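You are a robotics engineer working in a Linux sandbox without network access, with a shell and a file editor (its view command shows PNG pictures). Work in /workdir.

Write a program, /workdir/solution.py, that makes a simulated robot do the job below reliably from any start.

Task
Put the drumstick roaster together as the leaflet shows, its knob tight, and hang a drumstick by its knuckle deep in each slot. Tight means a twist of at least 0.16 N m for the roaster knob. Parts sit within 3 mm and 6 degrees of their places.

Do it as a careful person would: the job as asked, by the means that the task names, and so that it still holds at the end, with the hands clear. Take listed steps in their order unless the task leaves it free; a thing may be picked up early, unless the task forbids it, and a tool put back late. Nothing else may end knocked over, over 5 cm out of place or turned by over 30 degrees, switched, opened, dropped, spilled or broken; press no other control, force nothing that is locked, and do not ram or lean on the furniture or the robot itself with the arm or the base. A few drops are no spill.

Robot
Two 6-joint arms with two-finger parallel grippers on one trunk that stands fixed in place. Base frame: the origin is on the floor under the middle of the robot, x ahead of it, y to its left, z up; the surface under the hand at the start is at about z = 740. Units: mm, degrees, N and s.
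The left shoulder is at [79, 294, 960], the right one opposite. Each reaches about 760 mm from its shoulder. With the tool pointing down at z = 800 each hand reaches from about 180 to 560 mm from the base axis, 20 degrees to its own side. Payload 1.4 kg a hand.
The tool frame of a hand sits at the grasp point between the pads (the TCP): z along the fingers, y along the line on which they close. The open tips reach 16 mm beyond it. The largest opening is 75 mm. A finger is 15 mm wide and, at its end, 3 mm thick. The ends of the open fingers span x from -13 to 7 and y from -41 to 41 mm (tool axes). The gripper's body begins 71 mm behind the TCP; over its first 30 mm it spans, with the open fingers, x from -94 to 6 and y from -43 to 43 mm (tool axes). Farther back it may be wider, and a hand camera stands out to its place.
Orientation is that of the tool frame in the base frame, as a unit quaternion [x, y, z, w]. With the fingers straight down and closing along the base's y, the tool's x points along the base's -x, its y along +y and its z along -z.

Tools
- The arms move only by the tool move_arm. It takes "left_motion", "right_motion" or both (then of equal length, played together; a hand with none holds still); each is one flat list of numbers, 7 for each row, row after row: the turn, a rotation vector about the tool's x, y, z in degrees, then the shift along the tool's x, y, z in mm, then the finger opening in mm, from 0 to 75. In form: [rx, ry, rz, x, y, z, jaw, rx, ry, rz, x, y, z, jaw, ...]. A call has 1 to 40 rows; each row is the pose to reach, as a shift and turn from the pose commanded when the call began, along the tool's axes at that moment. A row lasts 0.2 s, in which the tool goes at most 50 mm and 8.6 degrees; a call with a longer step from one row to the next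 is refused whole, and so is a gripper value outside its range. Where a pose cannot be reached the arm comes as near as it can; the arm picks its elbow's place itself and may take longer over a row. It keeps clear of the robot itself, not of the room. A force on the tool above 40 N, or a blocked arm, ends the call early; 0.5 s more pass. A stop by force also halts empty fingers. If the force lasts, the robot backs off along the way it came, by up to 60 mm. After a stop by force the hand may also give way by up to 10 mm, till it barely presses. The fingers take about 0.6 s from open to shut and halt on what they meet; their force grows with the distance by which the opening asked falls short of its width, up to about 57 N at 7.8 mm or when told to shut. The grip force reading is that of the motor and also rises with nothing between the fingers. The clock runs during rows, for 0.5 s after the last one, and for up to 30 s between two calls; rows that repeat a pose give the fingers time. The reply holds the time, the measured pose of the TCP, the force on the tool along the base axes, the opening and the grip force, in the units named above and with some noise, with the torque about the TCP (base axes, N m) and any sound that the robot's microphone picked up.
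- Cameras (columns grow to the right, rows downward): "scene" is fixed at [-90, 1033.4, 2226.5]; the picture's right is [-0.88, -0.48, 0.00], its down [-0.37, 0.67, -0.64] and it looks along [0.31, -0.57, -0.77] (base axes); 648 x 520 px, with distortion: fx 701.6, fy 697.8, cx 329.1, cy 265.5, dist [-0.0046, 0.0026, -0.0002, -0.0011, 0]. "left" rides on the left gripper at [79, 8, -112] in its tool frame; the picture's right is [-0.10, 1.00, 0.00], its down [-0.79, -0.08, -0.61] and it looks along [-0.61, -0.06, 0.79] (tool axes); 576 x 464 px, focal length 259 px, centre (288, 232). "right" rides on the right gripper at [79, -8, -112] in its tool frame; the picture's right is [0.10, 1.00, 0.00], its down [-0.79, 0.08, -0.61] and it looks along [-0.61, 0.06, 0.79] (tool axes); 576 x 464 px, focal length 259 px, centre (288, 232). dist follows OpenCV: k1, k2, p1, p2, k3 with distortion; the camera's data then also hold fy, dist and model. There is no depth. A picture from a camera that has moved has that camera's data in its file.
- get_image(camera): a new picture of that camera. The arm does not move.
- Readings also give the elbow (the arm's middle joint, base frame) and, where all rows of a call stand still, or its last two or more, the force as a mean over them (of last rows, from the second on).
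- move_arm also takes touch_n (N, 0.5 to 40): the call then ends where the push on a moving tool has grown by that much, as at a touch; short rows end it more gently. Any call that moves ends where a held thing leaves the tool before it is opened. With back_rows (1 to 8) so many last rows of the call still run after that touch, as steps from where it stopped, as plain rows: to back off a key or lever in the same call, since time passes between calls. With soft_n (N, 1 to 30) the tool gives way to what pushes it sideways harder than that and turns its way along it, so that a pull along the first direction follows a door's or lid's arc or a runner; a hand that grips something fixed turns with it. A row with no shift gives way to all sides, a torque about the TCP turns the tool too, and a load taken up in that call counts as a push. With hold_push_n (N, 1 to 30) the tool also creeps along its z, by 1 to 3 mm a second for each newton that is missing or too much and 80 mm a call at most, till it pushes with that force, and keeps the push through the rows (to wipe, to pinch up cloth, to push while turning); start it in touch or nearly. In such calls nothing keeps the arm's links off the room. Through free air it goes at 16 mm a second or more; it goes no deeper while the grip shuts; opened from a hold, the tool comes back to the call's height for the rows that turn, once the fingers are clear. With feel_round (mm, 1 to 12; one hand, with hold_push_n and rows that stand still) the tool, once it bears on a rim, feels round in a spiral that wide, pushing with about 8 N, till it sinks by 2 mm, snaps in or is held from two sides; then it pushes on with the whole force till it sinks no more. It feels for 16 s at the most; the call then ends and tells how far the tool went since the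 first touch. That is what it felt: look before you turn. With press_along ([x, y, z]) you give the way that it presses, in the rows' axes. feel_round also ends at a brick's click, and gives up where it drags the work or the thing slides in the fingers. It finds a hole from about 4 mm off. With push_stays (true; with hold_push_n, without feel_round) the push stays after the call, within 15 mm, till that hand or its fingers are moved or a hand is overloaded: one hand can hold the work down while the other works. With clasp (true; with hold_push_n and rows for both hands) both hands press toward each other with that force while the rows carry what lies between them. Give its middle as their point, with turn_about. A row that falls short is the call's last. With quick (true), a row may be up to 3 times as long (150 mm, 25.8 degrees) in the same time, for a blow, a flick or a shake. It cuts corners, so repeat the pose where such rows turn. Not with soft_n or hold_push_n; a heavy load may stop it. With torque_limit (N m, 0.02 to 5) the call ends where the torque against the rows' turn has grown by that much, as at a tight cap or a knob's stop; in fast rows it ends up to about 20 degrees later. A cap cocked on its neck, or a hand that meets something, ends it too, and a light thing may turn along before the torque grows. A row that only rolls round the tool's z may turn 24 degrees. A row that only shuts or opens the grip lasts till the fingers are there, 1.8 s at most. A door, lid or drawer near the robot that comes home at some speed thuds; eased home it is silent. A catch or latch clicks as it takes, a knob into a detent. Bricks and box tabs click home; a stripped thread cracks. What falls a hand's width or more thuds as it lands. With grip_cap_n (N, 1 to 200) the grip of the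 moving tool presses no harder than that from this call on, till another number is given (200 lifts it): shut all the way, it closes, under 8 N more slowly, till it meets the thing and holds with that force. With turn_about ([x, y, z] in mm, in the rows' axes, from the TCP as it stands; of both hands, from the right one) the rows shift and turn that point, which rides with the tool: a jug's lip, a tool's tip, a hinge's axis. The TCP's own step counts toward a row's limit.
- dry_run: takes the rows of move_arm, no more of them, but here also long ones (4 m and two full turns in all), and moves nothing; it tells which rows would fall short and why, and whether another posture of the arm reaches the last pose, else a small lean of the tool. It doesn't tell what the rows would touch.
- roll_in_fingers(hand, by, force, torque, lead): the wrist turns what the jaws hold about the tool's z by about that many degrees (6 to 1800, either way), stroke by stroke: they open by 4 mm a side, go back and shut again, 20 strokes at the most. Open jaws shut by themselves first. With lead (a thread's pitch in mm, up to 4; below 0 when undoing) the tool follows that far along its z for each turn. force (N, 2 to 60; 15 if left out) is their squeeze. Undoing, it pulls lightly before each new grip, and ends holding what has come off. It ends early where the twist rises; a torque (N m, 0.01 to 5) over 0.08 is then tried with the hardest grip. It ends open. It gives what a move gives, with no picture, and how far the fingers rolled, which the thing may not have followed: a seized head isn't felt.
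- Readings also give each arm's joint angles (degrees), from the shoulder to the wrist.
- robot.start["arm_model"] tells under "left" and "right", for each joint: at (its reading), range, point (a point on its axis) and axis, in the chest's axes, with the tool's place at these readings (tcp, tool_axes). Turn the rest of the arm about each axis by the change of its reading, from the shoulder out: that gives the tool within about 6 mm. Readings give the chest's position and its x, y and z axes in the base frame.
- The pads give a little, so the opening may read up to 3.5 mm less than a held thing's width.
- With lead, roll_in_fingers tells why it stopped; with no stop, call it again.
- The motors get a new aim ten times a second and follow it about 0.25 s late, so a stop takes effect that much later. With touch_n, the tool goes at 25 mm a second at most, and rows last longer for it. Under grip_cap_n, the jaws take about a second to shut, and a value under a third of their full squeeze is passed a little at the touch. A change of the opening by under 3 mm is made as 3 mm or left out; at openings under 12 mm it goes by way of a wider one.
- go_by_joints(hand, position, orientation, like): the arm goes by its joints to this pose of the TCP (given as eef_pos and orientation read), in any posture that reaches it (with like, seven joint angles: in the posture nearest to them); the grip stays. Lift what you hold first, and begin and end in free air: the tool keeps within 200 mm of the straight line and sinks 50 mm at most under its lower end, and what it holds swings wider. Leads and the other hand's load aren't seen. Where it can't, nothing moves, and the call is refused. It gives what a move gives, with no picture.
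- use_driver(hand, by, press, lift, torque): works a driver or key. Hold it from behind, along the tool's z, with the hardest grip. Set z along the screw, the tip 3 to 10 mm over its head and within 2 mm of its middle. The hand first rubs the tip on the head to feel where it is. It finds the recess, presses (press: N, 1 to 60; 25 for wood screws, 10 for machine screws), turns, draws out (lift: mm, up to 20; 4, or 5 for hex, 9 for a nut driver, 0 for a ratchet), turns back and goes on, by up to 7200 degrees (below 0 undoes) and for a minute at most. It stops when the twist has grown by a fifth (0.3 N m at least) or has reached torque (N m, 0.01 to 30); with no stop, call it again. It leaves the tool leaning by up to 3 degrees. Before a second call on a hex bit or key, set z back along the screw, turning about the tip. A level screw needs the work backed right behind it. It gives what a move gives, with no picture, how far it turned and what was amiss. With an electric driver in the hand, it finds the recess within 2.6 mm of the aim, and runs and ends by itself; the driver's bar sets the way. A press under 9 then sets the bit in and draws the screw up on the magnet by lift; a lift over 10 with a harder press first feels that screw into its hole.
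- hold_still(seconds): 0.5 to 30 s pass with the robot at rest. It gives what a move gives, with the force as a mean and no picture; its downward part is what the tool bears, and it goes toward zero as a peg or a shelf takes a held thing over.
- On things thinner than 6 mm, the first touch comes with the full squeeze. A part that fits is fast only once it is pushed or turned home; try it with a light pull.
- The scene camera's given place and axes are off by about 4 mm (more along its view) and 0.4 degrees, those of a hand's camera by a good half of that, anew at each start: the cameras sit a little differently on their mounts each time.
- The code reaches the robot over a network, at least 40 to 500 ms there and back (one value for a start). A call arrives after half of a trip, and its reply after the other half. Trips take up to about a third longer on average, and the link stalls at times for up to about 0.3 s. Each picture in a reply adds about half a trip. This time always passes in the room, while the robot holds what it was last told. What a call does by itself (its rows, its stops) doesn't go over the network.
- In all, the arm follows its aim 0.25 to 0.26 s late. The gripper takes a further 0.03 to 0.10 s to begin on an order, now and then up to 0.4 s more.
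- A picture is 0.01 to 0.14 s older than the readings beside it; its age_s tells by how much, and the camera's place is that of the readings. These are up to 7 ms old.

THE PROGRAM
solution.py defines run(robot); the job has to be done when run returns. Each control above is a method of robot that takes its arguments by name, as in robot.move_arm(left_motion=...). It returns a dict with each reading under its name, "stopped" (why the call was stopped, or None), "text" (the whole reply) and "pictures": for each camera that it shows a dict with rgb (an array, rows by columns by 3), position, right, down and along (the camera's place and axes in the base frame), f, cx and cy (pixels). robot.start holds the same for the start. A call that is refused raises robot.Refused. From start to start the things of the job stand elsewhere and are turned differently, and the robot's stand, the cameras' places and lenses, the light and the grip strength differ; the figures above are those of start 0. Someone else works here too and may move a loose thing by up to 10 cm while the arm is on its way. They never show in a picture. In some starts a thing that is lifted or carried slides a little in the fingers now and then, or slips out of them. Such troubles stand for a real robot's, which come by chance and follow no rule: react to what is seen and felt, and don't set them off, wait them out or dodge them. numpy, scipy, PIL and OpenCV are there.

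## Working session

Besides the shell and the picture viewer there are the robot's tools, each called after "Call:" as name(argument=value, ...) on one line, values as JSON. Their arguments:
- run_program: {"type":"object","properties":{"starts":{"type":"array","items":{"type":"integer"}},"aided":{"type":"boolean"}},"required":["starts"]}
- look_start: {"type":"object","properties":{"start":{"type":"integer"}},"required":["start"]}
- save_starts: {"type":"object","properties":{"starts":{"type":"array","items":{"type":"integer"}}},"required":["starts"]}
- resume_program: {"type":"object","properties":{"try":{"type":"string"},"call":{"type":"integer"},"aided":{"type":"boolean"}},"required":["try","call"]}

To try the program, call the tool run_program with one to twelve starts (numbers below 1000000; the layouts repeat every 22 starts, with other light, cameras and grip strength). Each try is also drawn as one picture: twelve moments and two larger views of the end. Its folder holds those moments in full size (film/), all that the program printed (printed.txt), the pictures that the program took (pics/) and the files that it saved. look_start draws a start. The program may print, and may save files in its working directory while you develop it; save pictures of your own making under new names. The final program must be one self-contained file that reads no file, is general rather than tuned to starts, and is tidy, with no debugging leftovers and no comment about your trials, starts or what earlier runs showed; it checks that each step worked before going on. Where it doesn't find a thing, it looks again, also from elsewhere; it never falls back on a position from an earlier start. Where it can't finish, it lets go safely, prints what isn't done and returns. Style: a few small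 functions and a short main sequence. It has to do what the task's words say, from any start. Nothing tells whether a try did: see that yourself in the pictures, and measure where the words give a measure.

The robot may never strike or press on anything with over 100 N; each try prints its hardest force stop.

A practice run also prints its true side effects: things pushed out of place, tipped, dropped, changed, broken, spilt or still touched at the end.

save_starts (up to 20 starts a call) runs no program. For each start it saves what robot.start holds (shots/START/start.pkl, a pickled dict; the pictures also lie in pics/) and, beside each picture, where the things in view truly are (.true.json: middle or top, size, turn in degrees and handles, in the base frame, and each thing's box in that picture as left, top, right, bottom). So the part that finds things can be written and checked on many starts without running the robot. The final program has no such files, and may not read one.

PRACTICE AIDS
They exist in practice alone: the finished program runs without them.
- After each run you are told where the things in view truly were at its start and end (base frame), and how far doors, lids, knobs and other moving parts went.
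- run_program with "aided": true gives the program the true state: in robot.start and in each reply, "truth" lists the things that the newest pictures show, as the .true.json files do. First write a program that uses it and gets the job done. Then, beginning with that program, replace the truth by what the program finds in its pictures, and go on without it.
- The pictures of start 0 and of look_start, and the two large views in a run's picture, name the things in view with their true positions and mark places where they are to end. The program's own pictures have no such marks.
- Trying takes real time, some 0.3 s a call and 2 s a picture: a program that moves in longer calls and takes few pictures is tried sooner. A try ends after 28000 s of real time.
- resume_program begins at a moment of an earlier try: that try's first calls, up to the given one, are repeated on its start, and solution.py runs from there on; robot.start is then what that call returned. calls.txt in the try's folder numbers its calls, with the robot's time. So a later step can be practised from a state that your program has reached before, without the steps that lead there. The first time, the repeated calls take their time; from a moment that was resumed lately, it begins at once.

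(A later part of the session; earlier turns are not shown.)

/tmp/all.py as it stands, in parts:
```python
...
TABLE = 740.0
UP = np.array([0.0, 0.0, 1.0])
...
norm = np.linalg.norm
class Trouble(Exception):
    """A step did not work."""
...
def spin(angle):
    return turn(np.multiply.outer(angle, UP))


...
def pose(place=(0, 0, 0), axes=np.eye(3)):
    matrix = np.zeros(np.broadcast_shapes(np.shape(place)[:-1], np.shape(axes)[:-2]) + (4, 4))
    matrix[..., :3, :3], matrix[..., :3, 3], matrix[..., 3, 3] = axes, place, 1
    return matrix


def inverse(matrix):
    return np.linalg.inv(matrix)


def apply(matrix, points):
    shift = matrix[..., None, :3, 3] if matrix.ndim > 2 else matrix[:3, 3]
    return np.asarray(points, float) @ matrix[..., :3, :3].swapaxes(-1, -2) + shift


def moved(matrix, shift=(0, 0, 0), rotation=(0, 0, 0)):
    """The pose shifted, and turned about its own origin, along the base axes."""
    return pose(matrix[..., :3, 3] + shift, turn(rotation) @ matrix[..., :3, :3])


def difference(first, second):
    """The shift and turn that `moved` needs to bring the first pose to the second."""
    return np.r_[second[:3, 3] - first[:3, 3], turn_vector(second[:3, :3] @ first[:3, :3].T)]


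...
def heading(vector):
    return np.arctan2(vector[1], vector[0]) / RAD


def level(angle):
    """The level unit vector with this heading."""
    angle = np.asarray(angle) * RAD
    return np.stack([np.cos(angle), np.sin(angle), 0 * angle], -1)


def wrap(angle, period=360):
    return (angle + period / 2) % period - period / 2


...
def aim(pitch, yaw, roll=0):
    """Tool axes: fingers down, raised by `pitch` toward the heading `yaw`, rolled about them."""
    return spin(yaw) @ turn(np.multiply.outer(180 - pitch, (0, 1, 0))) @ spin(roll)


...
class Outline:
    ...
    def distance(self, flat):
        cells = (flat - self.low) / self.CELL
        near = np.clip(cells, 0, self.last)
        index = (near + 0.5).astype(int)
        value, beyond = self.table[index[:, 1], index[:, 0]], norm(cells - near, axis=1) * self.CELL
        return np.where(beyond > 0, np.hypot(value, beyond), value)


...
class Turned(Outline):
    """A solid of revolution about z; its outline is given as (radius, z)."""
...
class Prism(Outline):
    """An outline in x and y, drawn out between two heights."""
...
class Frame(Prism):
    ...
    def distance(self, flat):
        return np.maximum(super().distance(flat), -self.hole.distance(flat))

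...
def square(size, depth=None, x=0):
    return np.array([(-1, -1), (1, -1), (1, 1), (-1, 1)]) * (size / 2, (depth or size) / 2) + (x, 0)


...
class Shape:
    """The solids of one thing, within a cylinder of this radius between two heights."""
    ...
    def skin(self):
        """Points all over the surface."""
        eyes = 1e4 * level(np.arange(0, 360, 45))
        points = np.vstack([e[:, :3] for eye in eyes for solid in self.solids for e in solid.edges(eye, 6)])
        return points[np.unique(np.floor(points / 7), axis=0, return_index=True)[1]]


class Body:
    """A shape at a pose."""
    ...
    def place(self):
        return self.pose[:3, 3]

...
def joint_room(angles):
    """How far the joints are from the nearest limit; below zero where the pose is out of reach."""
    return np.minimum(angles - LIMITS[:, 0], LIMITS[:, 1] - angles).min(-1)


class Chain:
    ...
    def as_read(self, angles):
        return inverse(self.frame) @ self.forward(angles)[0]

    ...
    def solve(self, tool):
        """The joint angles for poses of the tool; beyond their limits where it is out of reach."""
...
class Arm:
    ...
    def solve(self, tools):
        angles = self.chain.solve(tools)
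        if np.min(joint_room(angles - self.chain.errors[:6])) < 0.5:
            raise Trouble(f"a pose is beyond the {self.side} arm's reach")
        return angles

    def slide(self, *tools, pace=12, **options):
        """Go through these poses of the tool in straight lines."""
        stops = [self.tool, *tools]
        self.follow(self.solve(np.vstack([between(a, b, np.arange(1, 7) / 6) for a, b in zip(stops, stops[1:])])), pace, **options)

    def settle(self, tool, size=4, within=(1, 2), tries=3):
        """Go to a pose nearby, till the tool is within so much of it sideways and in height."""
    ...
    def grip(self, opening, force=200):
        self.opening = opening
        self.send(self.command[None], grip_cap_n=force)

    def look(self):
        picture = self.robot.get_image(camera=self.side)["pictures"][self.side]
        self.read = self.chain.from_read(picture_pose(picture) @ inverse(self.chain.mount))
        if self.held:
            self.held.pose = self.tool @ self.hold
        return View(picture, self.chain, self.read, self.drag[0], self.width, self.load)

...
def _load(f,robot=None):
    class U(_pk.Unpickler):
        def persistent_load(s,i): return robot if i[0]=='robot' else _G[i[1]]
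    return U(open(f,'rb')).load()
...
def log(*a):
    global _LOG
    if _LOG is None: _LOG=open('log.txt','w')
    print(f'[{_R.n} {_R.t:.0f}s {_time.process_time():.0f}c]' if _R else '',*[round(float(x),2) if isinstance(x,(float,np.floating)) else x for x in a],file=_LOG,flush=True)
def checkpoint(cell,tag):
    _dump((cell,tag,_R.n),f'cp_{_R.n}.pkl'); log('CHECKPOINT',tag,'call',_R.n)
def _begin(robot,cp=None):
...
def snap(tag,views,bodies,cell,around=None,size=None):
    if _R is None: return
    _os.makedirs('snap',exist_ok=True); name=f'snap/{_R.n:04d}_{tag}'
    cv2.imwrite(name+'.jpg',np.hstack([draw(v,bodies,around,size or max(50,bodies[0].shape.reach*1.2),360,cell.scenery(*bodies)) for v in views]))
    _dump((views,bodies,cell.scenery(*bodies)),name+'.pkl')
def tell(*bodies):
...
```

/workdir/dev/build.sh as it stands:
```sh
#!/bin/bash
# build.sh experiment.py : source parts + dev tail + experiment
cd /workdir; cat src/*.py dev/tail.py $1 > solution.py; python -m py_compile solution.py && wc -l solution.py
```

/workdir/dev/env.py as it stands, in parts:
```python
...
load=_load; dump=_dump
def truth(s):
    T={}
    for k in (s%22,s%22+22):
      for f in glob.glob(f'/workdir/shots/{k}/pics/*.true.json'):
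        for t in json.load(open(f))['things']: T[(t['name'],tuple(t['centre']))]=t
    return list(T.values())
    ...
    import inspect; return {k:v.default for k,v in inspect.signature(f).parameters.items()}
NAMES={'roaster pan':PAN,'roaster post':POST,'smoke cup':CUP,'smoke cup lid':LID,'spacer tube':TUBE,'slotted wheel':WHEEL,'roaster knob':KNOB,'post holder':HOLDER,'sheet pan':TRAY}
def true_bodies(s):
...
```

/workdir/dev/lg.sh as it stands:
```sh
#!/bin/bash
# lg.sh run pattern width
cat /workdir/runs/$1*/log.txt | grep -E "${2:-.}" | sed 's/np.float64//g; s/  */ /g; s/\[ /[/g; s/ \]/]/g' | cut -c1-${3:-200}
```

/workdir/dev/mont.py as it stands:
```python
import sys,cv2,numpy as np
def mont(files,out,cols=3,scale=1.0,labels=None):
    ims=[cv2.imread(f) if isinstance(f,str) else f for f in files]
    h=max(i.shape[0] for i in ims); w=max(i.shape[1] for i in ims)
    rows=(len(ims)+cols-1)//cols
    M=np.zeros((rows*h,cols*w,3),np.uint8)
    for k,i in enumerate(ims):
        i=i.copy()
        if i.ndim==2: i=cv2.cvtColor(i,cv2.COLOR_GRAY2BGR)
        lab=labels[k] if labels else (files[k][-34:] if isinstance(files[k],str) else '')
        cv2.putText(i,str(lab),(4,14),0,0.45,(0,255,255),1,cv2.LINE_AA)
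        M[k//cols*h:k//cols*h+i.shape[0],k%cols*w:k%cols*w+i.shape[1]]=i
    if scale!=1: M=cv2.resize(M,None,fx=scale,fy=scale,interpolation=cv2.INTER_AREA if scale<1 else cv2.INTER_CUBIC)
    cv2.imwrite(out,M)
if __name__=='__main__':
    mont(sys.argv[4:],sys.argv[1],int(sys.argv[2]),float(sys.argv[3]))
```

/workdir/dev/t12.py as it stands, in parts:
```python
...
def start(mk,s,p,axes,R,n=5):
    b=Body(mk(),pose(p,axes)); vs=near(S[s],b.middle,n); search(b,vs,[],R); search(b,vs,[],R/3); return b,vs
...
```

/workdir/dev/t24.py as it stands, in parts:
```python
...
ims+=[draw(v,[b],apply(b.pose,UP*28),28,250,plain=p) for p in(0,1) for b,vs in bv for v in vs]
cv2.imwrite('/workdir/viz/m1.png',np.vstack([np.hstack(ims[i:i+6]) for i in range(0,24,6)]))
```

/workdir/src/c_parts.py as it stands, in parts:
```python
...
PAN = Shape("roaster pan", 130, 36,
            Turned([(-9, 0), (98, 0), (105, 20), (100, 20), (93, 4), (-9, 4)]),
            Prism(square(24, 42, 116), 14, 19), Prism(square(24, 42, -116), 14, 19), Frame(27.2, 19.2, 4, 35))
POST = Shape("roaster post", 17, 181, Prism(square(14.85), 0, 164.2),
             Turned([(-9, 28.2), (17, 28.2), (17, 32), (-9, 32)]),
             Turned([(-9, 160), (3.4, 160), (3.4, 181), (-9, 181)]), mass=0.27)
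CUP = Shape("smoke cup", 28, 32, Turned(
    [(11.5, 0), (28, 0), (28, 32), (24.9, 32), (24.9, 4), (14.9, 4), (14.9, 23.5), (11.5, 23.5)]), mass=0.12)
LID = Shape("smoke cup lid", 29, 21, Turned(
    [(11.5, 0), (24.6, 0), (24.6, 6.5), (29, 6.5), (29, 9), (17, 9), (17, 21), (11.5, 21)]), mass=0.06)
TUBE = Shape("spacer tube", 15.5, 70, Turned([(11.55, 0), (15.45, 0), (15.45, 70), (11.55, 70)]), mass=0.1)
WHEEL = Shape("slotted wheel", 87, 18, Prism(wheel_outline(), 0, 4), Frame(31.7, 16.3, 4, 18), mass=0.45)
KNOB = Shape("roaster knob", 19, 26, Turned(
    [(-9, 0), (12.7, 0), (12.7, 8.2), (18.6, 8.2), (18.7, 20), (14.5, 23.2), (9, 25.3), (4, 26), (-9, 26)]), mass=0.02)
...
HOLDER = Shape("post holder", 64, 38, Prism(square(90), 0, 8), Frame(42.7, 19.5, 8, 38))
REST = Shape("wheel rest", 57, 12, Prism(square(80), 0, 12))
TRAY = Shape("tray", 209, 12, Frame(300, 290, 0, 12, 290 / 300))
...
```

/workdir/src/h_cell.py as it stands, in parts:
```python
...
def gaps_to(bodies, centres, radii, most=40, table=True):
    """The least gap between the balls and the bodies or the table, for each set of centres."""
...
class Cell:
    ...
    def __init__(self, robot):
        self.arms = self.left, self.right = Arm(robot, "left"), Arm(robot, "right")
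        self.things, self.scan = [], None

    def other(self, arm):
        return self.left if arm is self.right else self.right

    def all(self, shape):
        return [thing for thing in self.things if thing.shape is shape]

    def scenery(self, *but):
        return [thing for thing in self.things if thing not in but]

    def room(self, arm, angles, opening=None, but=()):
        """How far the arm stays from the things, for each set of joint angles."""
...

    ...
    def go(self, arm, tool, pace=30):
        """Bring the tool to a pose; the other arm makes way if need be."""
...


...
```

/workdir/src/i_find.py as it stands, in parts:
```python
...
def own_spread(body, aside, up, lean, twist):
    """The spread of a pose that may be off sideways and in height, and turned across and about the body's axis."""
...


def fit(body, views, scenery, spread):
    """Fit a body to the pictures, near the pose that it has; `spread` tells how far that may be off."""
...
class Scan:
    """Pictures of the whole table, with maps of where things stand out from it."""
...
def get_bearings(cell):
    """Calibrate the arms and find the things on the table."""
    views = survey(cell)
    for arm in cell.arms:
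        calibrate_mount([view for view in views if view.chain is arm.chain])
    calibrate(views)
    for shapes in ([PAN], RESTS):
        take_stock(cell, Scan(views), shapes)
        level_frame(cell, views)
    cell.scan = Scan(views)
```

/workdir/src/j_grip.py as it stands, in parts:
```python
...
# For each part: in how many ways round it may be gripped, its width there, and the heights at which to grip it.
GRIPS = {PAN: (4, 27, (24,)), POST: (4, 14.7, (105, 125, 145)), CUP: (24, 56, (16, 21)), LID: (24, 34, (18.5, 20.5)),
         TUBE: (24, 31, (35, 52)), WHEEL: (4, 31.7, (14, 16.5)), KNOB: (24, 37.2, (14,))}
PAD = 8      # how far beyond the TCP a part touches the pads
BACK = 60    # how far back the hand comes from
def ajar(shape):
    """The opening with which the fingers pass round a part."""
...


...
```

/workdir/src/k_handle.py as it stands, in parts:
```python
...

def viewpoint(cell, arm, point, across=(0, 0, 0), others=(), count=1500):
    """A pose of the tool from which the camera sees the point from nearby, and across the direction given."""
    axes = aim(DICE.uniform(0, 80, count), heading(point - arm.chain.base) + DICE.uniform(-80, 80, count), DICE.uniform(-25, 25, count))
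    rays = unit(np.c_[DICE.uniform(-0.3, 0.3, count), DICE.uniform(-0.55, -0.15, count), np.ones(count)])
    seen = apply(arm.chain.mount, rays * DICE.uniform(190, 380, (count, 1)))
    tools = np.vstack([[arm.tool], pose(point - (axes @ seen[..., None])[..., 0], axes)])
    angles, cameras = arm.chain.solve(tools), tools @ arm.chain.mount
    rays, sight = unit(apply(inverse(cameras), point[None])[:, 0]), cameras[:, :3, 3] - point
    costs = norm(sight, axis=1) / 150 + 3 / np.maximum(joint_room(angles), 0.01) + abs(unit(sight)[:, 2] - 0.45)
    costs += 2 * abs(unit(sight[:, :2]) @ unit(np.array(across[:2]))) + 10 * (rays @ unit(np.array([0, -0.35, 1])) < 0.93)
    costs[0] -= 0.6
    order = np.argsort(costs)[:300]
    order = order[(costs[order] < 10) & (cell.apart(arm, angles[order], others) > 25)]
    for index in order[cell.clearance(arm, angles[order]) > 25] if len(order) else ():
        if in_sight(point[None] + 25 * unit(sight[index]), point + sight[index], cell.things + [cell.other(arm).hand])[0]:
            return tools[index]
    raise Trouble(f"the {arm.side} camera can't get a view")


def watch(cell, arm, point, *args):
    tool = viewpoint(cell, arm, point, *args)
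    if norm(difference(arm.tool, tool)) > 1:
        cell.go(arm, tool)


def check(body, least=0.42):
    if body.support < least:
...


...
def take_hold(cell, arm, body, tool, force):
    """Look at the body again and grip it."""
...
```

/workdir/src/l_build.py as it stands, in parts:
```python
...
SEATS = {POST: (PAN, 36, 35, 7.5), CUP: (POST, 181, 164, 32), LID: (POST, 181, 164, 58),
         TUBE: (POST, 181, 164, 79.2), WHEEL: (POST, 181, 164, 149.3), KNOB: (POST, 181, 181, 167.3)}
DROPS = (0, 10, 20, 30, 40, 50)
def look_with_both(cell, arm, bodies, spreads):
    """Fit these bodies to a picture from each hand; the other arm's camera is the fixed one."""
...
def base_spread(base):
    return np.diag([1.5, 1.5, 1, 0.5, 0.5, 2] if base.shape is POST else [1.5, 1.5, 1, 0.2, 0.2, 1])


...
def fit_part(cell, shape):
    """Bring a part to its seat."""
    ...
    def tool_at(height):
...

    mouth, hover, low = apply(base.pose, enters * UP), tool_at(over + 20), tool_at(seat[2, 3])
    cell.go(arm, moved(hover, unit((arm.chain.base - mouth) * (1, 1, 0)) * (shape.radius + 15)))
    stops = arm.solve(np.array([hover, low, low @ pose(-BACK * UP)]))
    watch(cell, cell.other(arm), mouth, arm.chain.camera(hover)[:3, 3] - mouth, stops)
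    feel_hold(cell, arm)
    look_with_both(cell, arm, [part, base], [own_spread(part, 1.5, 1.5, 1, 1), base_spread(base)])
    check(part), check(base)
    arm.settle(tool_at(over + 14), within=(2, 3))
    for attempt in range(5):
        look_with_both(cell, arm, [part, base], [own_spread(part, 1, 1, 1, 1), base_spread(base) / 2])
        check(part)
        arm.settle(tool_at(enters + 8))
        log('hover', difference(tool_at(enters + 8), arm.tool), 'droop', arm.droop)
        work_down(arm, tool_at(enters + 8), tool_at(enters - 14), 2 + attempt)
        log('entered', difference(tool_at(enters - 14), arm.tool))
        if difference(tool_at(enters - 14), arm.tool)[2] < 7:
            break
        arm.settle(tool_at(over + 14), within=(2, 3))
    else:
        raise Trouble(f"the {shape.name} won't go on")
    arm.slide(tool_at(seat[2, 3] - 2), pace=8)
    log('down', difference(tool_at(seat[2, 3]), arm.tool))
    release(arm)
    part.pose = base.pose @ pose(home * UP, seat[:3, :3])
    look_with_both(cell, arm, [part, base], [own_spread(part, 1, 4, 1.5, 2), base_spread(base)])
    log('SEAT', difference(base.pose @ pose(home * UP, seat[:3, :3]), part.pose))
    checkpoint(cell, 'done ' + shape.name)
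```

View /workdir/start0/pics/000_scene.png

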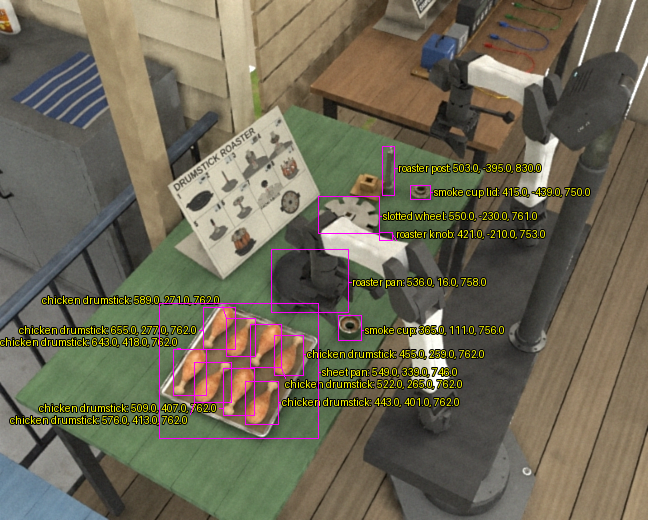

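```bash
cd /workdir; ls runs/023_start1 runs/023_start1/film; dev/lg.sh 023 . 200 | tail -50; cat dev/t17.py dev/t15.py; python - <<'E'
import json,glob
for f in glob.glob('/workdir/shots/0/pics/*scene*.true.json'):
    d=json.load(open(f)); 
    for t in d['things']: print({k:v for k,v in t.items() if k not in('box',)})
    print([k for k in d if k!='things'], [d[k] for k in d if k!='things'])
E
```

```text
runs/023_start1:
calls.txt
cp_299.pkl
film
film.png
log.txt
pics
printed.txt
rec.pkl
snap
solution.py

runs/023_start1/film:
00_420s.png
01_443s.png
02_466s.png
03_496s.png
04_525s.png
05_558s.png
06_587s.png
07_619s.png
08_653s.png
09_690s.png
10_732s.png
11_743s.png
[226 496s 1c] 0 w 37.0 7.7 torque -0.02 0.03 lag [0.96 -1.08 -0.69 -0.47 -0.12 0.32]
[227 496s 1c] true: knob [432.0, -154.0, 936.0] err [-7.09 -4.12 1.03] tilt 0/0.8 yaw 38/66 | post [433.0, -153.0, 839.0] err [-6.66 -5.73 -3.72] tilt 0/1.0 yaw -177/3
[227 496s 1c] [{'name': 'roaster knob', 'centre': [432.0, -154.0, 936.0], 'size': [38.0, 38.0, 26.0], 'yaw': 38.0, 'tilt': 0, 'foot_top_z': [922.0, 949.0]}]
[232 516s 1c] 1 w 37.2 10.9 torque -0.01 0.03 lag [-0.27 -1.67 -1.92 -0.46 0.29 0.32]
[233 516s 1c] true: knob [431.0, -154.0, 935.0] err [-6.09 -4.12 2.03] tilt 1/0.8 yaw -141/66 | post [432.0, -153.0, 839.0] err [-5.66 -5.73 -3.72] tilt 1/1.0 yaw -178/3
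[238 537s 1c] 2 w 37.0 9.0 torque 0.02 0.05 lag [1.41 -1.5 -1.29 -0.63 -0.14 0.32]
[239 537s 1c] true: knob [432.0, -153.0, 934.0] err [-7.09 -5.12 3.03] tilt 0/0.8 yaw 39/66 | post [433.0, -153.0, 839.0] err [-6.66 -5.73 -3.72] tilt 0/1.0 yaw -179/3
[244 558s 1c] 3 w 37.0 11.2 torque -0.01 0.08 lag [0.9 -0.83 -2.68 -0.5 0.04 0.32]
[245 558s 1c] true: knob [432.0, -153.0, 934.0] err [-7.09 -5.12 3.03] tilt 0/0.8 yaw -141/66 | post [433.0, -153.0, 839.0] err [-6.66 -5.73 -3.72] tilt 0/1.0 yaw -179/3
[250 578s 1c] 4 w 37.0 9.2 torque -0.02 0.06 lag [1.29 -1.02 -1.12 -0.5 -0.36 0.58]
[251 578s 1c] true: knob [433.0, -153.0, 933.0] err [-8.09 -5.12 4.03] tilt 0/0.8 yaw 39/66 | post [433.0, -153.0, 839.0] err [-6.66 -5.73 -3.72] tilt 0/1.0 yaw -179/3
[256 599s 1c] 5 w 37.2 10.4 torque -0.03 0.0 lag [1.65 -1.83 -2.39 -0.63 -0.14 0.32]
[257 599s 1c] true: knob [432.0, -153.0, 933.0] err [-7.09 -5.12 4.03] tilt 0/0.8 yaw -140/66 | post [433.0, -153.0, 839.0] err [-6.66 -5.73 -3.72] tilt 0/1.0 yaw -179/3
[262 619s 2c] 6 w 37.0 9.9 torque -0.01 0.05 lag [1.59 -0.54 -1.12 -0.54 -0.21 0.48]
[263 619s 2c] true: knob [433.0, -153.0, 932.0] err [-8.09 -5.12 5.03] tilt 0/0.8 yaw 40/66 | post [433.0, -153.0, 839.0] err [-6.66 -5.73 -3.72] tilt 0/1.0 yaw -180/3
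[268 640s 2c] 7 w 37.0 10.6 torque -0.01 0.04 lag [1.16 -1.23 -0.62 -0.4 -0.43 0.67]
[269 640s 2c] true: knob [433.0, -153.0, 931.0] err [-8.09 -5.12 6.03] tilt 0/0.8 yaw -140/66 | post [433.0, -153.0, 839.0] err [-6.66 -5.73 -3.72] tilt 0/1.0 yaw -179/3
[274 660s 2c] 8 w 37.0 10.1 torque -0.03 0.06 lag [1.37 -0.93 0.26 -0.48 -0.53 0.32]
[275 660s 2c] true: knob [433.0, -153.0, 931.0] err [-8.09 -5.12 6.03] tilt 0/0.8 yaw 40/66 | post [433.0, -153.0, 839.0] err [-6.66 -5.73 -3.72] tilt 0/1.0 yaw -179/3
[280 681s 2c] 9 w 37.0 10.4 torque -0.02 0.04 lag [1.32 -1.84 -0.62 -0.64 -0.56 0.17]
[281 681s 2c] true: knob [432.0, -153.0, 930.0] err [-7.09 -5.12 7.03] tilt 0/0.8 yaw -140/66 | post [433.0, -153.0, 839.0] err [-6.66 -5.73 -3.72] tilt 0/1.0 yaw -179/3
[286 702s 2c] 10 w 37.0 10.8 torque -0.01 0.06 lag [1.01 -1.65 -0.81 -0.57 -0.46 0.17]
[287 702s 2c] true: knob [432.0, -153.0, 929.0] err [-7.09 -5.12 8.03] tilt 0/0.8 yaw 41/66 | post [433.0, -153.0, 839.0] err [-6.66 -5.73 -3.72] tilt 0/1.0 yaw -179/3
[292 723s 2c] 11 w 37.0 11.4 torque 0.05 0.22 lag [2.18 -1.96 -1.13 -0.67 -0.63 1.57]
[293 723s 2c] true: knob [433.0, -153.0, 929.0] err [-8.09 -5.12 8.03] tilt 0/0.8 yaw -134/66 | post [433.0, -153.0, 838.0] err [-6.66 -5.73 -2.72] tilt 0/1.0 yaw 180/3
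[298 741s 2c] STOP stopped in row 17 (right hand): the held thing left the tool; the commanded pose is now the measured one []
[298 741s 2c] 12 w 37.4 0.8 torque 0.02 0.09 lag [11.64 5.82 1.28 -0.93 -3.54 90.6]
[299 741s 2c] true: knob [427.0, -153.0, 929.0] err [-2.09 -5.12 8.03] tilt 2/0.8 yaw -132/66 | post [430.0, -153.0, 839.0] err [-3.66 -5.73 -3.72] tilt 2/1.0 yaw -174/3
[299 741s 2c] CHECKPOINT tight call 299
from env import *
SEAT={CUP:33.7,LID:59.2,TUBE:80.2,WHEEL:150.2,KNOB:168.2}
for sh in GRIPS: print(sh.name,grips(sh).shape)
def desc(T): return '%d/%d'%(np.degrees(np.arccos(-T[2,2]))*np.sign(-T[2,0]),heading(T[:,2]))
for s in range(22):
    cell=Cell(Mock(s)); B=true_bodies(s); cell.things=list(B.values()); out=[]
    class S: pass
    cell.scan=sc=S(); sc.cells=np.indices(Scan.SIZE).reshape(2,-1).T; sc.spots=np.c_[Scan.LOW+3*sc.cells,np.full(len(sc.cells),TABLE)]; sc.top=Outline(square(620,1400,560))
    base=B[PAN].pose@pose(UP*4); t=time.time()
    for sh in (POST,CUP,LID,TUBE,WHEEL,KNOB):
        z=SEAT.get(sh,0); goal=base@pose(UP*z)
        if sh not in B: B[sh]=Body(sh,goal); cell.things.append(B[sh]); continue
        try:
            arm,tool,stop=plan(cell,B[sh],goal,50 if sh is POST else 200-z,(0,10,20,30,40,50) if sh in(CUP,LID,TUBE) else (0,))
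            out.append('%s %s%s %.1f%s'%(sh.name[-4:],arm.side[0],desc(tool),plan.cost,'' if stop is None else ' STOP%d'%tilt(stop)))
        except Trouble as e: out.append(sh.name+' NONE')
        B[sh].pose=goal
    print(s,'; '.join(out),round(time.time()-t))
from env import *
import env
s=int(sys.argv[1]); cell,views,marks=load(glob.glob(f'/workdir/runs/01[02]_start{s}/survey.pkl')[0])
cell.things=[]
for v in views: v.from_readings()
for shapes in ([PAN], RESTS):
    sc=Scan(views)
    for sh in shapes:
        t=time.time(); take_stock(cell,sc,[sh]); print(sh.name,round(time.time()-t,1),[(b.place.round().astype(int).tolist(),round(float(b.support),2)) for b in cell.all(sh)])
    level_frame(cell,views)
print(sc.top.corners.ravel()); print([round(float(b.place[2]),1) for b in cell.things]); print(difference(np.eye(4),cell.left.chain.frame))
cell.scan=Scan(views); dump(cell,f'/workdir/viz/cell{s}.pkl')
{'name': 'roaster pan', 'centre': [536.0, 16.0, 758.0], 'size': [256.0, 210.0, 36.0], 'yaw': -94.0, 'tilt': 0, 'foot_top_z': [740.0, 776.0]}
{'name': 'roaster post', 'centre': [503.0, -395.0, 830.0], 'size': [34.0, 34.0, 181.0], 'yaw': 95.0, 'tilt': 0, 'foot_top_z': [740.0, 921.0]}
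{'name': 'smoke cup', 'centre': [365.0, 111.0, 756.0], 'size': [56.0, 56.0, 32.0], 'yaw': 54.0, 'tilt': 0, 'foot_top_z': [740.0, 772.0]}
{'name': 'smoke cup lid', 'centre': [415.0, -439.0, 750.0], 'size': [58.0, 58.0, 21.0], 'yaw': 142.0, 'tilt': 0, 'foot_top_z': [740.0, 761.0]}
{'name': 'spacer tube', 'centre': [362.0, -116.0, 775.0], 'size': [31.0, 31.0, 70.0], 'yaw': -149.0, 'tilt': 0, 'foot_top_z': [740.0, 810.0]}
{'name': 'slotted wheel', 'centre': [550.0, -230.0, 761.0], 'size': [174.0, 174.0, 18.0], 'yaw': -90.0, 'tilt': 0, 'foot_top_z': [752.0, 770.0]}
{'name': 'chicken drumstick', 'centre': [443.0, 401.0, 762.0], 'size': [45.0, 43.0, 122.0], 'yaw': 163.0, 'tilt': 97, 'foot_top_z': [726.0, 798.0]}
{'name': 'chicken drumstick', 'centre': [509.0, 407.0, 762.0], 'size': [45.0, 43.0, 122.0], 'yaw': -14.0, 'tilt': 97, 'foot_top_z': [726.0, 798.0]}
{'name': 'chicken drumstick', 'centre': [576.0, 413.0, 762.0], 'size': [45.0, 43.0, 122.0], 'yaw': 159.0, 'tilt': 97, 'foot_top_z': [726.0, 798.0]}
{'name': 'chicken drumstick', 'centre': [643.0, 418.0, 762.0], 'size': [45.0, 43.0, 122.0], 'yaw': -14.0, 'tilt': 97, 'foot_top_z': [726.0, 798.0]}
{'name': 'chicken drumstick', 'centre': [455.0, 259.0, 762.0], 'size': [45.0, 43.0, 122.0], 'yaw': 164.0, 'tilt': 97, 'foot_top_z': [726.0, 798.0]}
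{'name': 'chicken drumstick', 'centre': [522.0, 265.0, 762.0], 'size': [45.0, 43.0, 122.0], 'yaw': -20.0, 'tilt': 97, 'foot_top_z': [726.0, 798.0]}
{'name': 'chicken drumstick', 'centre': [589.0, 271.0, 762.0], 'size': [45.0, 43.0, 122.0], 'yaw': 167.0, 'tilt': 97, 'foot_top_z': [726.0, 798.0]}
{'name': 'chicken drumstick', 'centre': [655.0, 277.0, 762.0], 'size': [45.0, 43.0, 122.0], 'yaw': -18.0, 'tilt': 97, 'foot_top_z': [726.0, 798.0]}
{'name': 'roaster knob', 'centre': [421.0, -210.0, 753.0], 'size': [38.0, 38.0, 26.0], 'yaw': -64.0, 'tilt': 0, 'foot_top_z': [740.0, 766.0]}
{'name': 'sheet pan', 'centre': [549.0, 339.0, 746.0], 'size': [300.0, 290.0, 12.0], 'yaw': -85.0, 'tilt': 0, 'foot_top_z': [740.0, 752.0]}
['time_s'] [0.0]
```

```bash
cd /workdir/dev; cat > t25.py <<'E'
from env import *
T=[]
for s in range(22):
    im=np.full((230,300,3),255,np.uint8); k=0.22
    P=lambda p:(int(150-p[1]*k),int(215-p[0]*k))
    for b in ((60,300),(60,-300)): cv2.circle(im,P(b),3,(0,0,0),-1)
    cv2.circle(im,P((60,-300)),int(430*k),(200,200,255),1); cv2.circle(im,P((60,300)),int(430*k),(200,255,200),1)
    for t in truth(s):
        c=t['centre']; n=t['name']
        if n=='roaster pan':
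            cv2.circle(im,P(c),int(105*k),(0,0,0),1); d=level(t['yaw'])*128; cv2.line(im,P(c+d),P(c-d),(0,0,0),1)
            cv2.putText(im,'%d D%d/%d'%(s,np.hypot(c[0]-60,c[1]-300),np.hypot(c[0]-60,c[1]+300)),(3,14),0,.5,(0,0,255),1)
        elif n in('sheet pan','post holder'):
            q=square(*t['size'][:2])@spin(t['yaw'])[:2,:2].T+c[:2]; cv2.polylines(im,[np.array([P(x) for x in q])],True,(255,0,0),1)
        elif n=='slotted wheel':
            q=square(80)@spin(t['yaw'])[:2,:2].T+c[:2]; cv2.polylines(im,[np.array([P(x) for x in q])],True,(0,150,0),1)
        elif n=='roaster knob': cv2.circle(im,P(c),4,(0,0,255),-1)
        elif n=='chicken drumstick': cv2.circle(im,P(c),3,(0,140,255),-1)
        elif n in NAMES: cv2.circle(im,P(c),4,(150,150,150),1)
        else: print(s,n,c,t['size'])
    cv2.rectangle(im,(0,0),(299,229),(0,0,0),1); T.append(im)
T+=[T[0]*0]*3
cv2.imwrite('/workdir/viz/m1.png',np.vstack([np.hstack(T[i:i+5]) for i in range(0,25,5)]))
E
python t25.py | head
```

```text
10 wheel rest [563.0, -275.0, 746.0] [80.0, 80.0, 12.0]
18 wheel rest [502.0, -376.0, 746.0] [80.0, 80.0, 12.0]
19 chicken skewer [430.0, 794.0, 759.0] [23.0, 23.0, 200.0]
```

View /workdir/viz/m1.png

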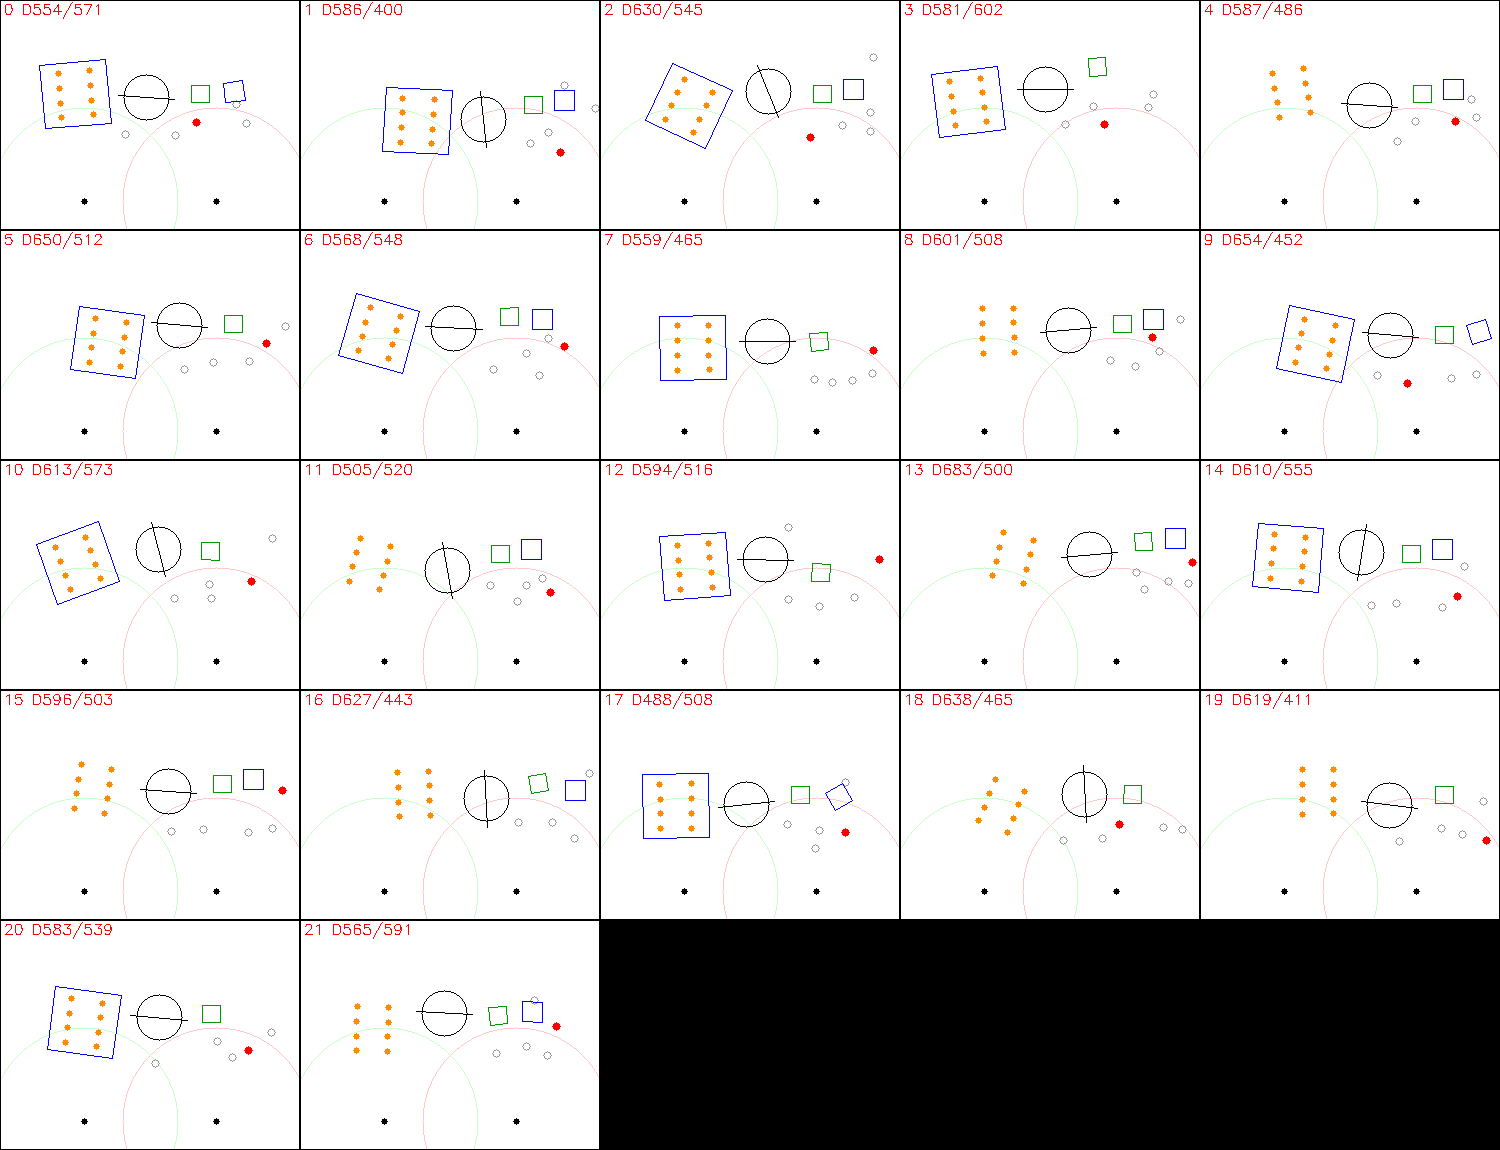

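```bash
cd /workdir; python - <<'E'
import re
p='src/l_build.py'; s=open(p).read()
s=s.replace("""         TUBE: (POST, 181, 164, 79.2), WHEEL: (POST, 181, 164, 149.3), KNOB: (POST, 181, 181, 167.3)}""",
"""         TUBE: (POST, 181, 164, 79.2), WHEEL: (POST, 181, 164, 149.3), KNOB: (WHEEL, 31.7, 31.7, 25.3)}""")
s=s.replace("""    arm.settle(tool_at(over + 14), within=(2, 3))
    for attempt in range(5):""","""    arm.settle(tool_at(over + 14), within=(2, 3))
    inside = max(enters - 14, home - 3)
    for attempt in range(5):""")
s=s.replace("tool_at(enters - 14)","tool_at(inside)").replace("arm.tool)[2] < 7:","arm.tool)[2] < 6.5:")
s=s.replace("[1.5, 1.5, 1, 0.5, 0.5, 2] if base.shape is POST else [1.5, 1.5, 1, 0.2, 0.2, 1]","[1.5, 1.5, 1, 0.2, 0.2, 1] if base.shape is PAN else [1.5, 1.5, 1, 0.5, 0.5, 2]")
s=s.replace("    checkpoint(cell, 'done ' + shape.name)","    cell.built.append(part)\n    checkpoint(cell, 'done ' + shape.name)")
open(p,'w').write(s)
p='src/h_cell.py'; s=open(p).read()
s=s.replace("self.things, self.scan = [], None","self.things, self.built, self.scan = [], [], None")
open(p,'w').write(s)
p='src/c_parts.py'; s=open(p).read()
s=s.replace("""REST = Shape("wheel rest", 57, 12, Prism(square(80), 0, 12))""","""REST = Shape("wheel rest", 57, 12, Turned([(-9, 0), (55, 0), (55, 11), (-9, 11)]))""")
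open(p,'w').write(s)
E
cat > src/m_knob.py <<'E'
# ---------------------------------------------------------------- drawing the pan near, tightening the knob

HANDY = 370    # the distance from a shoulder at which the arm gets all round the wheel


def rim_grips(pan):
    """Poses of the tool for pinching the pan's rim, clear of its handles, and the heading of each."""
    around = np.array([a for a in range(0, 360, 5) if abs(wrap(a, 180)) > 24])
    around, pitch, roll = np.array(list(itertools.product(around + heading(pan.pose[:, 0]), (20, 28), (90, -90)))).T
    axes = aim(pitch, around + 180, roll)
    return pose(pan.place + 101 * level(around) + 15.5 * UP - PAD * axes[..., 2], axes), around


def plan_draw(cell, arm, pan):
    """A grip on the rim and a straight pull that bring the pan nearer to the arm, or None."""
    def miss(places):
        return np.maximum(norm((places - arm.chain.base)[..., :2], axis=-1) - HANDY, 0)

    shifts = np.arange(0, 240, 10)[:, None] * level(np.arange(0, 360, 5))[:, None]
    rim = apply(pan.pose, PAN.skin[norm(PAN.skin[:, :2], axis=1) > 101][::3])
    gaps = gaps_to(cell.scenery(*cell.built), rim + shifts[:, :, None], 0, table=False)
    inside = -cell.scan.top.distance((pan.place + shifts)[..., :2].reshape(-1, 2)).reshape(gaps.shape)
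    free = (gaps >= np.minimum(20, gaps[0, 0] - 1 + 0.1 * norm(shifts, axis=-1))) & (inside > 110)
    shifts = shifts[np.logical_and.accumulate(free, axis=1)]
    gains = miss(pan.place) - miss(pan.place + shifts) - 0.1 * norm(shifts, axis=1)
    tools, around = rim_grips(pan)
    for shift in shifts[np.argsort(-gains)][:min((gains > 20).sum(), 100)]:
        askew = abs(wrap(around - heading(shift)))
        ends = np.stack([tools, moved(tools, shift)])[:, askew < 20]
        angles = arm.chain.solve(np.concatenate([ends, ends @ pose(-BACK * UP)]))
        joints = joint_room(angles - arm.chain.errors[:6]).min(0)
        if len(joints) and joints.max() > 4:
            best = (np.minimum(joints, 12) - askew[askew < 20] / 2 - 99 * (joints <= 4)).argmax()
            if cell.room(arm, angles[:, best], 25, cell.built).min() > 4:
                return ends[0, best], shift
    return None


def sight_roaster(cell, arm, spread):
    """Find the roaster again, near where it is thought to be."""
    pan, wheel = cell.all(PAN)[0], cell.all(WHEEL)[0]
    for camera in (arm, cell.other(arm)):
        watch(cell, camera, wheel.place, least=280)
    views = [arm.look(), cell.other(arm).look()]
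    for body, followers in ((pan, cell.built), (wheel, [b for b in cell.built if b is not pan])):
        before = body.pose
        fit(body, views, cell.scenery(body), spread)
        log('roaster', body.shape.name, body.support, difference(before, body.pose)); snap('roaster', views, [body], cell); tell(body)
        check(body)
        for part in followers:
            part.pose = body.pose @ inverse(before) @ part.pose if part is not body else part.pose
        spread = (2, 1.5, 1, 4)


def draw_pan(cell, arm):
    """Pull the roaster over the table by its rim till the arm gets all round it."""
    pan = cell.all(PAN)[0]
    for _ in range(3):
        way = plan_draw(cell, arm, pan)
        if way is None:
            break
        tool, shift = way
        log('DRAW', shift, 'D', norm((pan.place - arm.chain.base)[:2]), norm((pan.place + shift - arm.chain.base)[:2]))
        take_hold(cell, arm, pan, tool, 200)
        arm.held, start = None, arm.tool
        arm.slide(moved(start, shift), pace=10)
        log('drawn', difference(moved(start, shift), arm.tool), arm.force, arm.width)
        for part in cell.built:
            part.pose = moved(part.pose, (arm.tool[:3, 3] - start[:3, 3]) * (1, 1, 0))
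        arm.settle(arm.tool, tries=1)
        arm.grip(ajar(PAN))
        arm.slide(arm.tool @ pose(-BACK * UP))
        sight_roaster(cell, arm, (6, 1.5, 0.3, 5))
    checkpoint(cell, 'drawn')


def stroke_poses(cell, arm, wheel):
    """Poses of the tool, ten degrees apart, along the longest clockwise stroke that the arm can make about the knob."""
    middle = apply(wheel.pose, 34 * UP)
    axes = aim(np.arange(0, 50, 5)[:, None], heading(middle - arm.chain.base) + np.arange(90, -91, -10))
    tools = pose(middle - PAD * axes[..., 2], axes)
    good = joint_room(arm.chain.solve(tools) - arm.chain.errors[:6]) > 10
    best = (good.sum(1) - 0.7 * np.arange(len(good))).argmax()
    if good[best].sum() < 5:
        raise Trouble("the knob is out of reach")
    return tools[best, good[best]]


def stroke(arm, tools, force, torque, pace):
    """Grip the knob and turn it through these poses, or till the twist has grown by `torque`."""
    arm.settle(tools[0], size=2.4, within=(1.5, 2), tries=2)
    arm.grip(0, force)
    if abs(arm.width - GRIPS[KNOB][1]) > 3.5:
        raise Trouble("the fingers didn't close well on the knob")
    t0, stop = arm.torque, ''
    try:
        arm.slide(*tools[1:], pace=pace, torque_limit=torque)
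    except Trouble as e:
        stop = 'STOP'
    at = np.argmin([norm(difference(t, arm.tool)[3:]) for t in tools])
    log('stroke', force, arm.width, _R.last[arm.side + '_gripper_force'], t0, arm.torque, 'at', at, 'lag', difference(tools[at], arm.tool), stop)
    arm.grip(50)
    arm.slide(*tools[at::-1], pace=30)
    return bool(stop)


def tighten(cell, arm):
    """Screw the knob down and turn it tight."""
    knob, wheel = cell.all(KNOB)[0], cell.all(WHEEL)[0]
    tools = stroke_poses(cell, arm, wheel)
    log('strokes', len(tools), np.degrees(np.arccos(-tools[0, 2, 2])))
    arm.grip(50)
    middle = len(tools) // 2
    cell.go(arm, tools[middle] @ pose(-BACK * UP))
    watch(cell, cell.other(arm), knob.middle, (0, 0, 0), arm.solve(tools))
    look_with_both(cell, arm, [knob, wheel], [own_spread(knob, 1.5, 3, 1, 1), base_spread(wheel)])
    tools = stroke_poses(cell, arm, wheel)
    arm.slide(*tools[len(tools) // 2::-1], pace=20)
    for k in range(int(2600 / 10 / (len(tools) - 1))):
        stop = stroke(arm, tools, 12, 0.13, 30)
        if k % 3 == 0 or stop:
            cell.other(arm).look(); tell(knob, wheel)
        if stop:
            stop = stroke(arm, tools[:4], 25, 0.3, 8)
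            cell.other(arm).look(); tell(knob, wheel)
            if stop:
                break
    arm.slide(arm.tool @ pose(-BACK * UP))
    checkpoint(cell, 'tight')


E
python - <<'E'
p='/workdir/src/j_grip.py'; s=open(p).read()
s=s.replace("PAN: (4, 27, (24,))","PAN: (1, 5, ())")
open(p,'w').write(s)
p='/workdir/src/k_handle.py'; s=open(p).read()
s=s.replace("others=(), count=1500):","others=(), least=190, count=1500):").replace("DICE.uniform(190, 380, (count, 1))","DICE.uniform(least, least + 190, (count, 1))")
s=s.replace("    costs[0] -= 0.6\n","    costs[0] += 10 * (norm(sight[0]) < 0.8 * least) - 0.6\n")
s=s.replace("def watch(cell, arm, point, *args):\n    tool = viewpoint(cell, arm, point, *args)","def watch(cell, arm, point, *args, **options):\n    tool = viewpoint(cell, arm, point, *args, **options)")
open(p,'w').write(s)
p='/workdir/src/i_find.py'; s=open(p).read()
s=s.replace("""    cell.scan = Scan(views)
""","""    cell.scan, cell.built = Scan(views), cell.all(PAN)
    cell.things += [Body(REST, pose((*wheel.place[:2], TABLE))) for wheel in cell.all(WHEEL) if wheel.place[2] > TABLE + 5]
""")
open(p,'w').write(s)
E
cat > dev/x2.py <<'E'
def run(robot):
    st={198:'7',200:'4',193:'1'}
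    import glob
    T=robot.start['left_eef_pos']
    for n,s in st.items():
        c=_load(f'/workdir/runs/021_start{s}/cp_{n}.pkl')[0]
        if norm(c.left.chain.as_read(c.left.read)[:3,3]-T)<3: break
    cell=_begin(robot,f'/workdir/runs/021_start{s}/cp_{n}.pkl')
    cell.built=[cell.all(k)[0] for k in (PAN,POST,CUP,LID,TUBE,WHEEL)]
    w=_load(f'/workdir/runs/021_start{s}/cp_36.pkl')[0].all(WHEEL)[0]; cell.things.append(Body(REST,pose((*w.place[:2],TABLE))))
    try:
        fit_part(cell,KNOB); draw_pan(cell,cell.right); tighten(cell,cell.right)
    except Trouble as e: log('TROUBLE',e)
E
dev/build.sh dev/x2.py; cd dev; cat > t26.py <<'E'
from env import *
for n,s in {198:'7',200:'4',193:'1'}.items():
    cell=load(f'/workdir/runs/021_start{s}/cp_{n}.pkl')[0]
    cell.built=[cell.all(k)[0] for k in (PAN,POST,CUP,LID,TUBE,WHEEL,KNOB)]
    w=load(f'/workdir/runs/021_start{s}/cp_36.pkl')[0].all(WHEEL)[0]; cell.things.append(Body(REST,pose((*w.place[:2],TABLE))))
    print([(b.shape.name[-6:],round(float(b.support),2)) for b in cell.things]); print(cell.scan.top.corners.ravel())
    t=time.time(); pan=cell.all(PAN)[0]; r=plan_draw(cell,cell.right,pan); print(s,pan.place,r and r[1],time.time()-t)
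    if r:
        for b in cell.built: b.pose=moved(b.pose,r[1])
    T=stroke_poses(cell,cell.right,cell.all(WHEEL)[0]); print(norm((pan.place-cell.right.chain.base)[:2]),len(T),np.degrees(np.arccos(-T[0,2,2])))
E
python t26.py
```

```text
1711 solution.py
[('er pan', 0.74), (' wheel', 0.58), ('mstick', 0.49), ('mstick', 0.47), ('mstick', 0.46), ('mstick', 0.45), ('mstick', 0.44), ('tray', 0.61), ('eaflet', 0.7), ('holder', 0.83), ('r knob', 0.76), ('r tube', 0.73), ('ke cup', 0.65), ('up lid', 0.68), ('r post', 0.49), ('l rest', 0.0)]
[ 202.46 -720.68  847.29 -747.96  899.97  497.01  255.13  524.29]
7 [461.6  -95.97 739.13] None 0.2093338966369629
450.18632746331633 17 9.999999999999611
[('er pan', 0.68), (' wheel', 0.7), ('mstick', 0.54), ('mstick', 0.5), ('mstick', 0.46), ('mstick', 0.44), ('mstick', 0.42), ('tray', 0.49), ('eaflet', 0.64), ('holder', 0.77), ('r knob', 0.74), ('r tube', 0.72), ('ke cup', 0.62), ('up lid', 0.72), ('r post', 0.55), ('l rest', 0.0)]
[ 274.08 -690.96  910.91 -703.7   935.41  521.31  298.58  534.05]
4 [495.38 -99.8  742.2 ] [-99.69 -46.49   0.  ] 0.0324854850769043
369.1609209480161 19 0.0
[('er pan', 0.71), (' wheel', 0.72), ('mstick', 0.55), ('mstick', 0.49), ('mstick', 0.47), ('mstick', 0.47), ('mstick', 0.46), ('mstick', 0.45), ('mstick', 0.44), ('tray', 0.59), ('eaflet', 0.68), ('holder', 0.82), ('r knob', 0.68), ('r tube', 0.63), ('ke cup', 0.61), ('up lid', 0.68), ('r post', 0.36), ('l rest', 0.0)]
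[ 217.03 -747.9   857.34 -761.02  882.5   466.63  242.19  479.75]
1 [ 422.98 -160.97  741.44] None 0.03646063804626465
388.69243562349646 19 0.0
```

```bash
cd /workdir; sed -i 's/free = (gaps >= np.minimum(20, gaps\[0, 0\] - 1 + 0.1 \* norm(shifts, axis=-1)))/free = (gaps >= min(15, gaps[0, 0] - 2))/' src/m_knob.py; dev/build.sh dev/x2.py; cd dev; python t26.py | grep -v "^\["
```

```text
1711 solution.py
7 [461.6  -95.97 739.13] None 0.20265913009643555
450.18632746331633 17 9.999999999999611
4 [495.38 -99.8  742.2 ] [-99.69 -46.49   0.  ] 0.03267669677734375
369.1609209480161 19 0.0
1 [ 422.98 -160.97  741.44] None 0.03949379920959473
388.69243562349646 19 0.0
```

Call:
resume_program(try="021_start4", call=200, aided=true)

```text
start 4: the program ran to its end; ended at 444 s after 30 calls; force stops 0; side effects: none; picture: runs/024_start4/film.png
truly, at the start (base frame, mm): roaster pan middle [499.0, -90.0, 758.0], turned -94.0 degrees; roaster post middle [524.0, -552.0, 830.0], turned 103.0 degrees; smoke cup middle [441.0, -575.0, 756.0], turned -67.0 degrees; smoke cup lid middle [333.0, -214.0, 750.0], turned 98.0 degrees; spacer tube middle [427.0, -297.0, 775.0], turned -76.0 degrees; slotted wheel middle [550.0, -330.0, 761.0], turned -90.0 degrees; chicken drumstick middle [445.0, 319.0, 762.0], turned 168.0 degrees; chicken drumstick middle [511.0, 330.0, 762.0], turned -9.0 degrees; chicken drumstick middle [577.0, 341.0, 762.0], turned 164.0 degrees; chicken drumstick middle [643.0, 352.0, 762.0], turned -10.0 degrees; chicken drumstick middle [468.0, 179.0, 762.0], turned 169.0 degrees; chicken drumstick middle [534.0, 190.0, 762.0], turned -16.0 degrees; chicken drumstick middle [600.0, 201.0, 762.0], turned 171.0 degrees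; chicken drumstick middle [667.0, 212.0, 762.0], turned -14.0 degrees; roaster knob middle [424.0, -479.0, 753.0], turned 179.0 degrees; post holder middle [570.0, -470.0, 759.0], turned -90.0 degrees
truly, at the end (base frame, mm): roaster pan middle [499.0, -90.0, 758.0], turned -94.0 degrees; roaster post middle [499.0, -90.0, 838.0], turned 88.0 degrees; smoke cup middle [499.0, -90.0, 796.0], turned -18.0 degrees; smoke cup lid middle [499.0, -90.0, 816.0], turned 93.0 degrees; spacer tube middle [500.0, -91.0, 862.0], turned -23.0 degrees; slotted wheel middle [499.0, -91.0, 906.0], turned -94.0 degrees; chicken drumstick middle [445.0, 319.0, 762.0], turned 168.0 degrees; chicken drumstick middle [511.0, 330.0, 762.0], turned -9.0 degrees; chicken drumstick middle [577.0, 341.0, 762.0], turned 164.0 degrees; chicken drumstick middle [643.0, 352.0, 762.0], turned -10.0 degrees; chicken drumstick middle [468.0, 179.0, 762.0], turned 169.0 degrees; chicken drumstick middle [534.0, 190.0, 762.0], turned -16.0 degrees; chicken drumstick middle [600.0, 201.0, 762.0], turned 171.0 degrees; chicken drumstick middle [667.0, 212.0, 762.0], turned -14.0 degrees; roaster knob middle [499.0, -90.0, 936.0], turned -157.0 degrees; wheel rest middle [550.0, -330.0, 746.0], turned -90.0 degrees
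```

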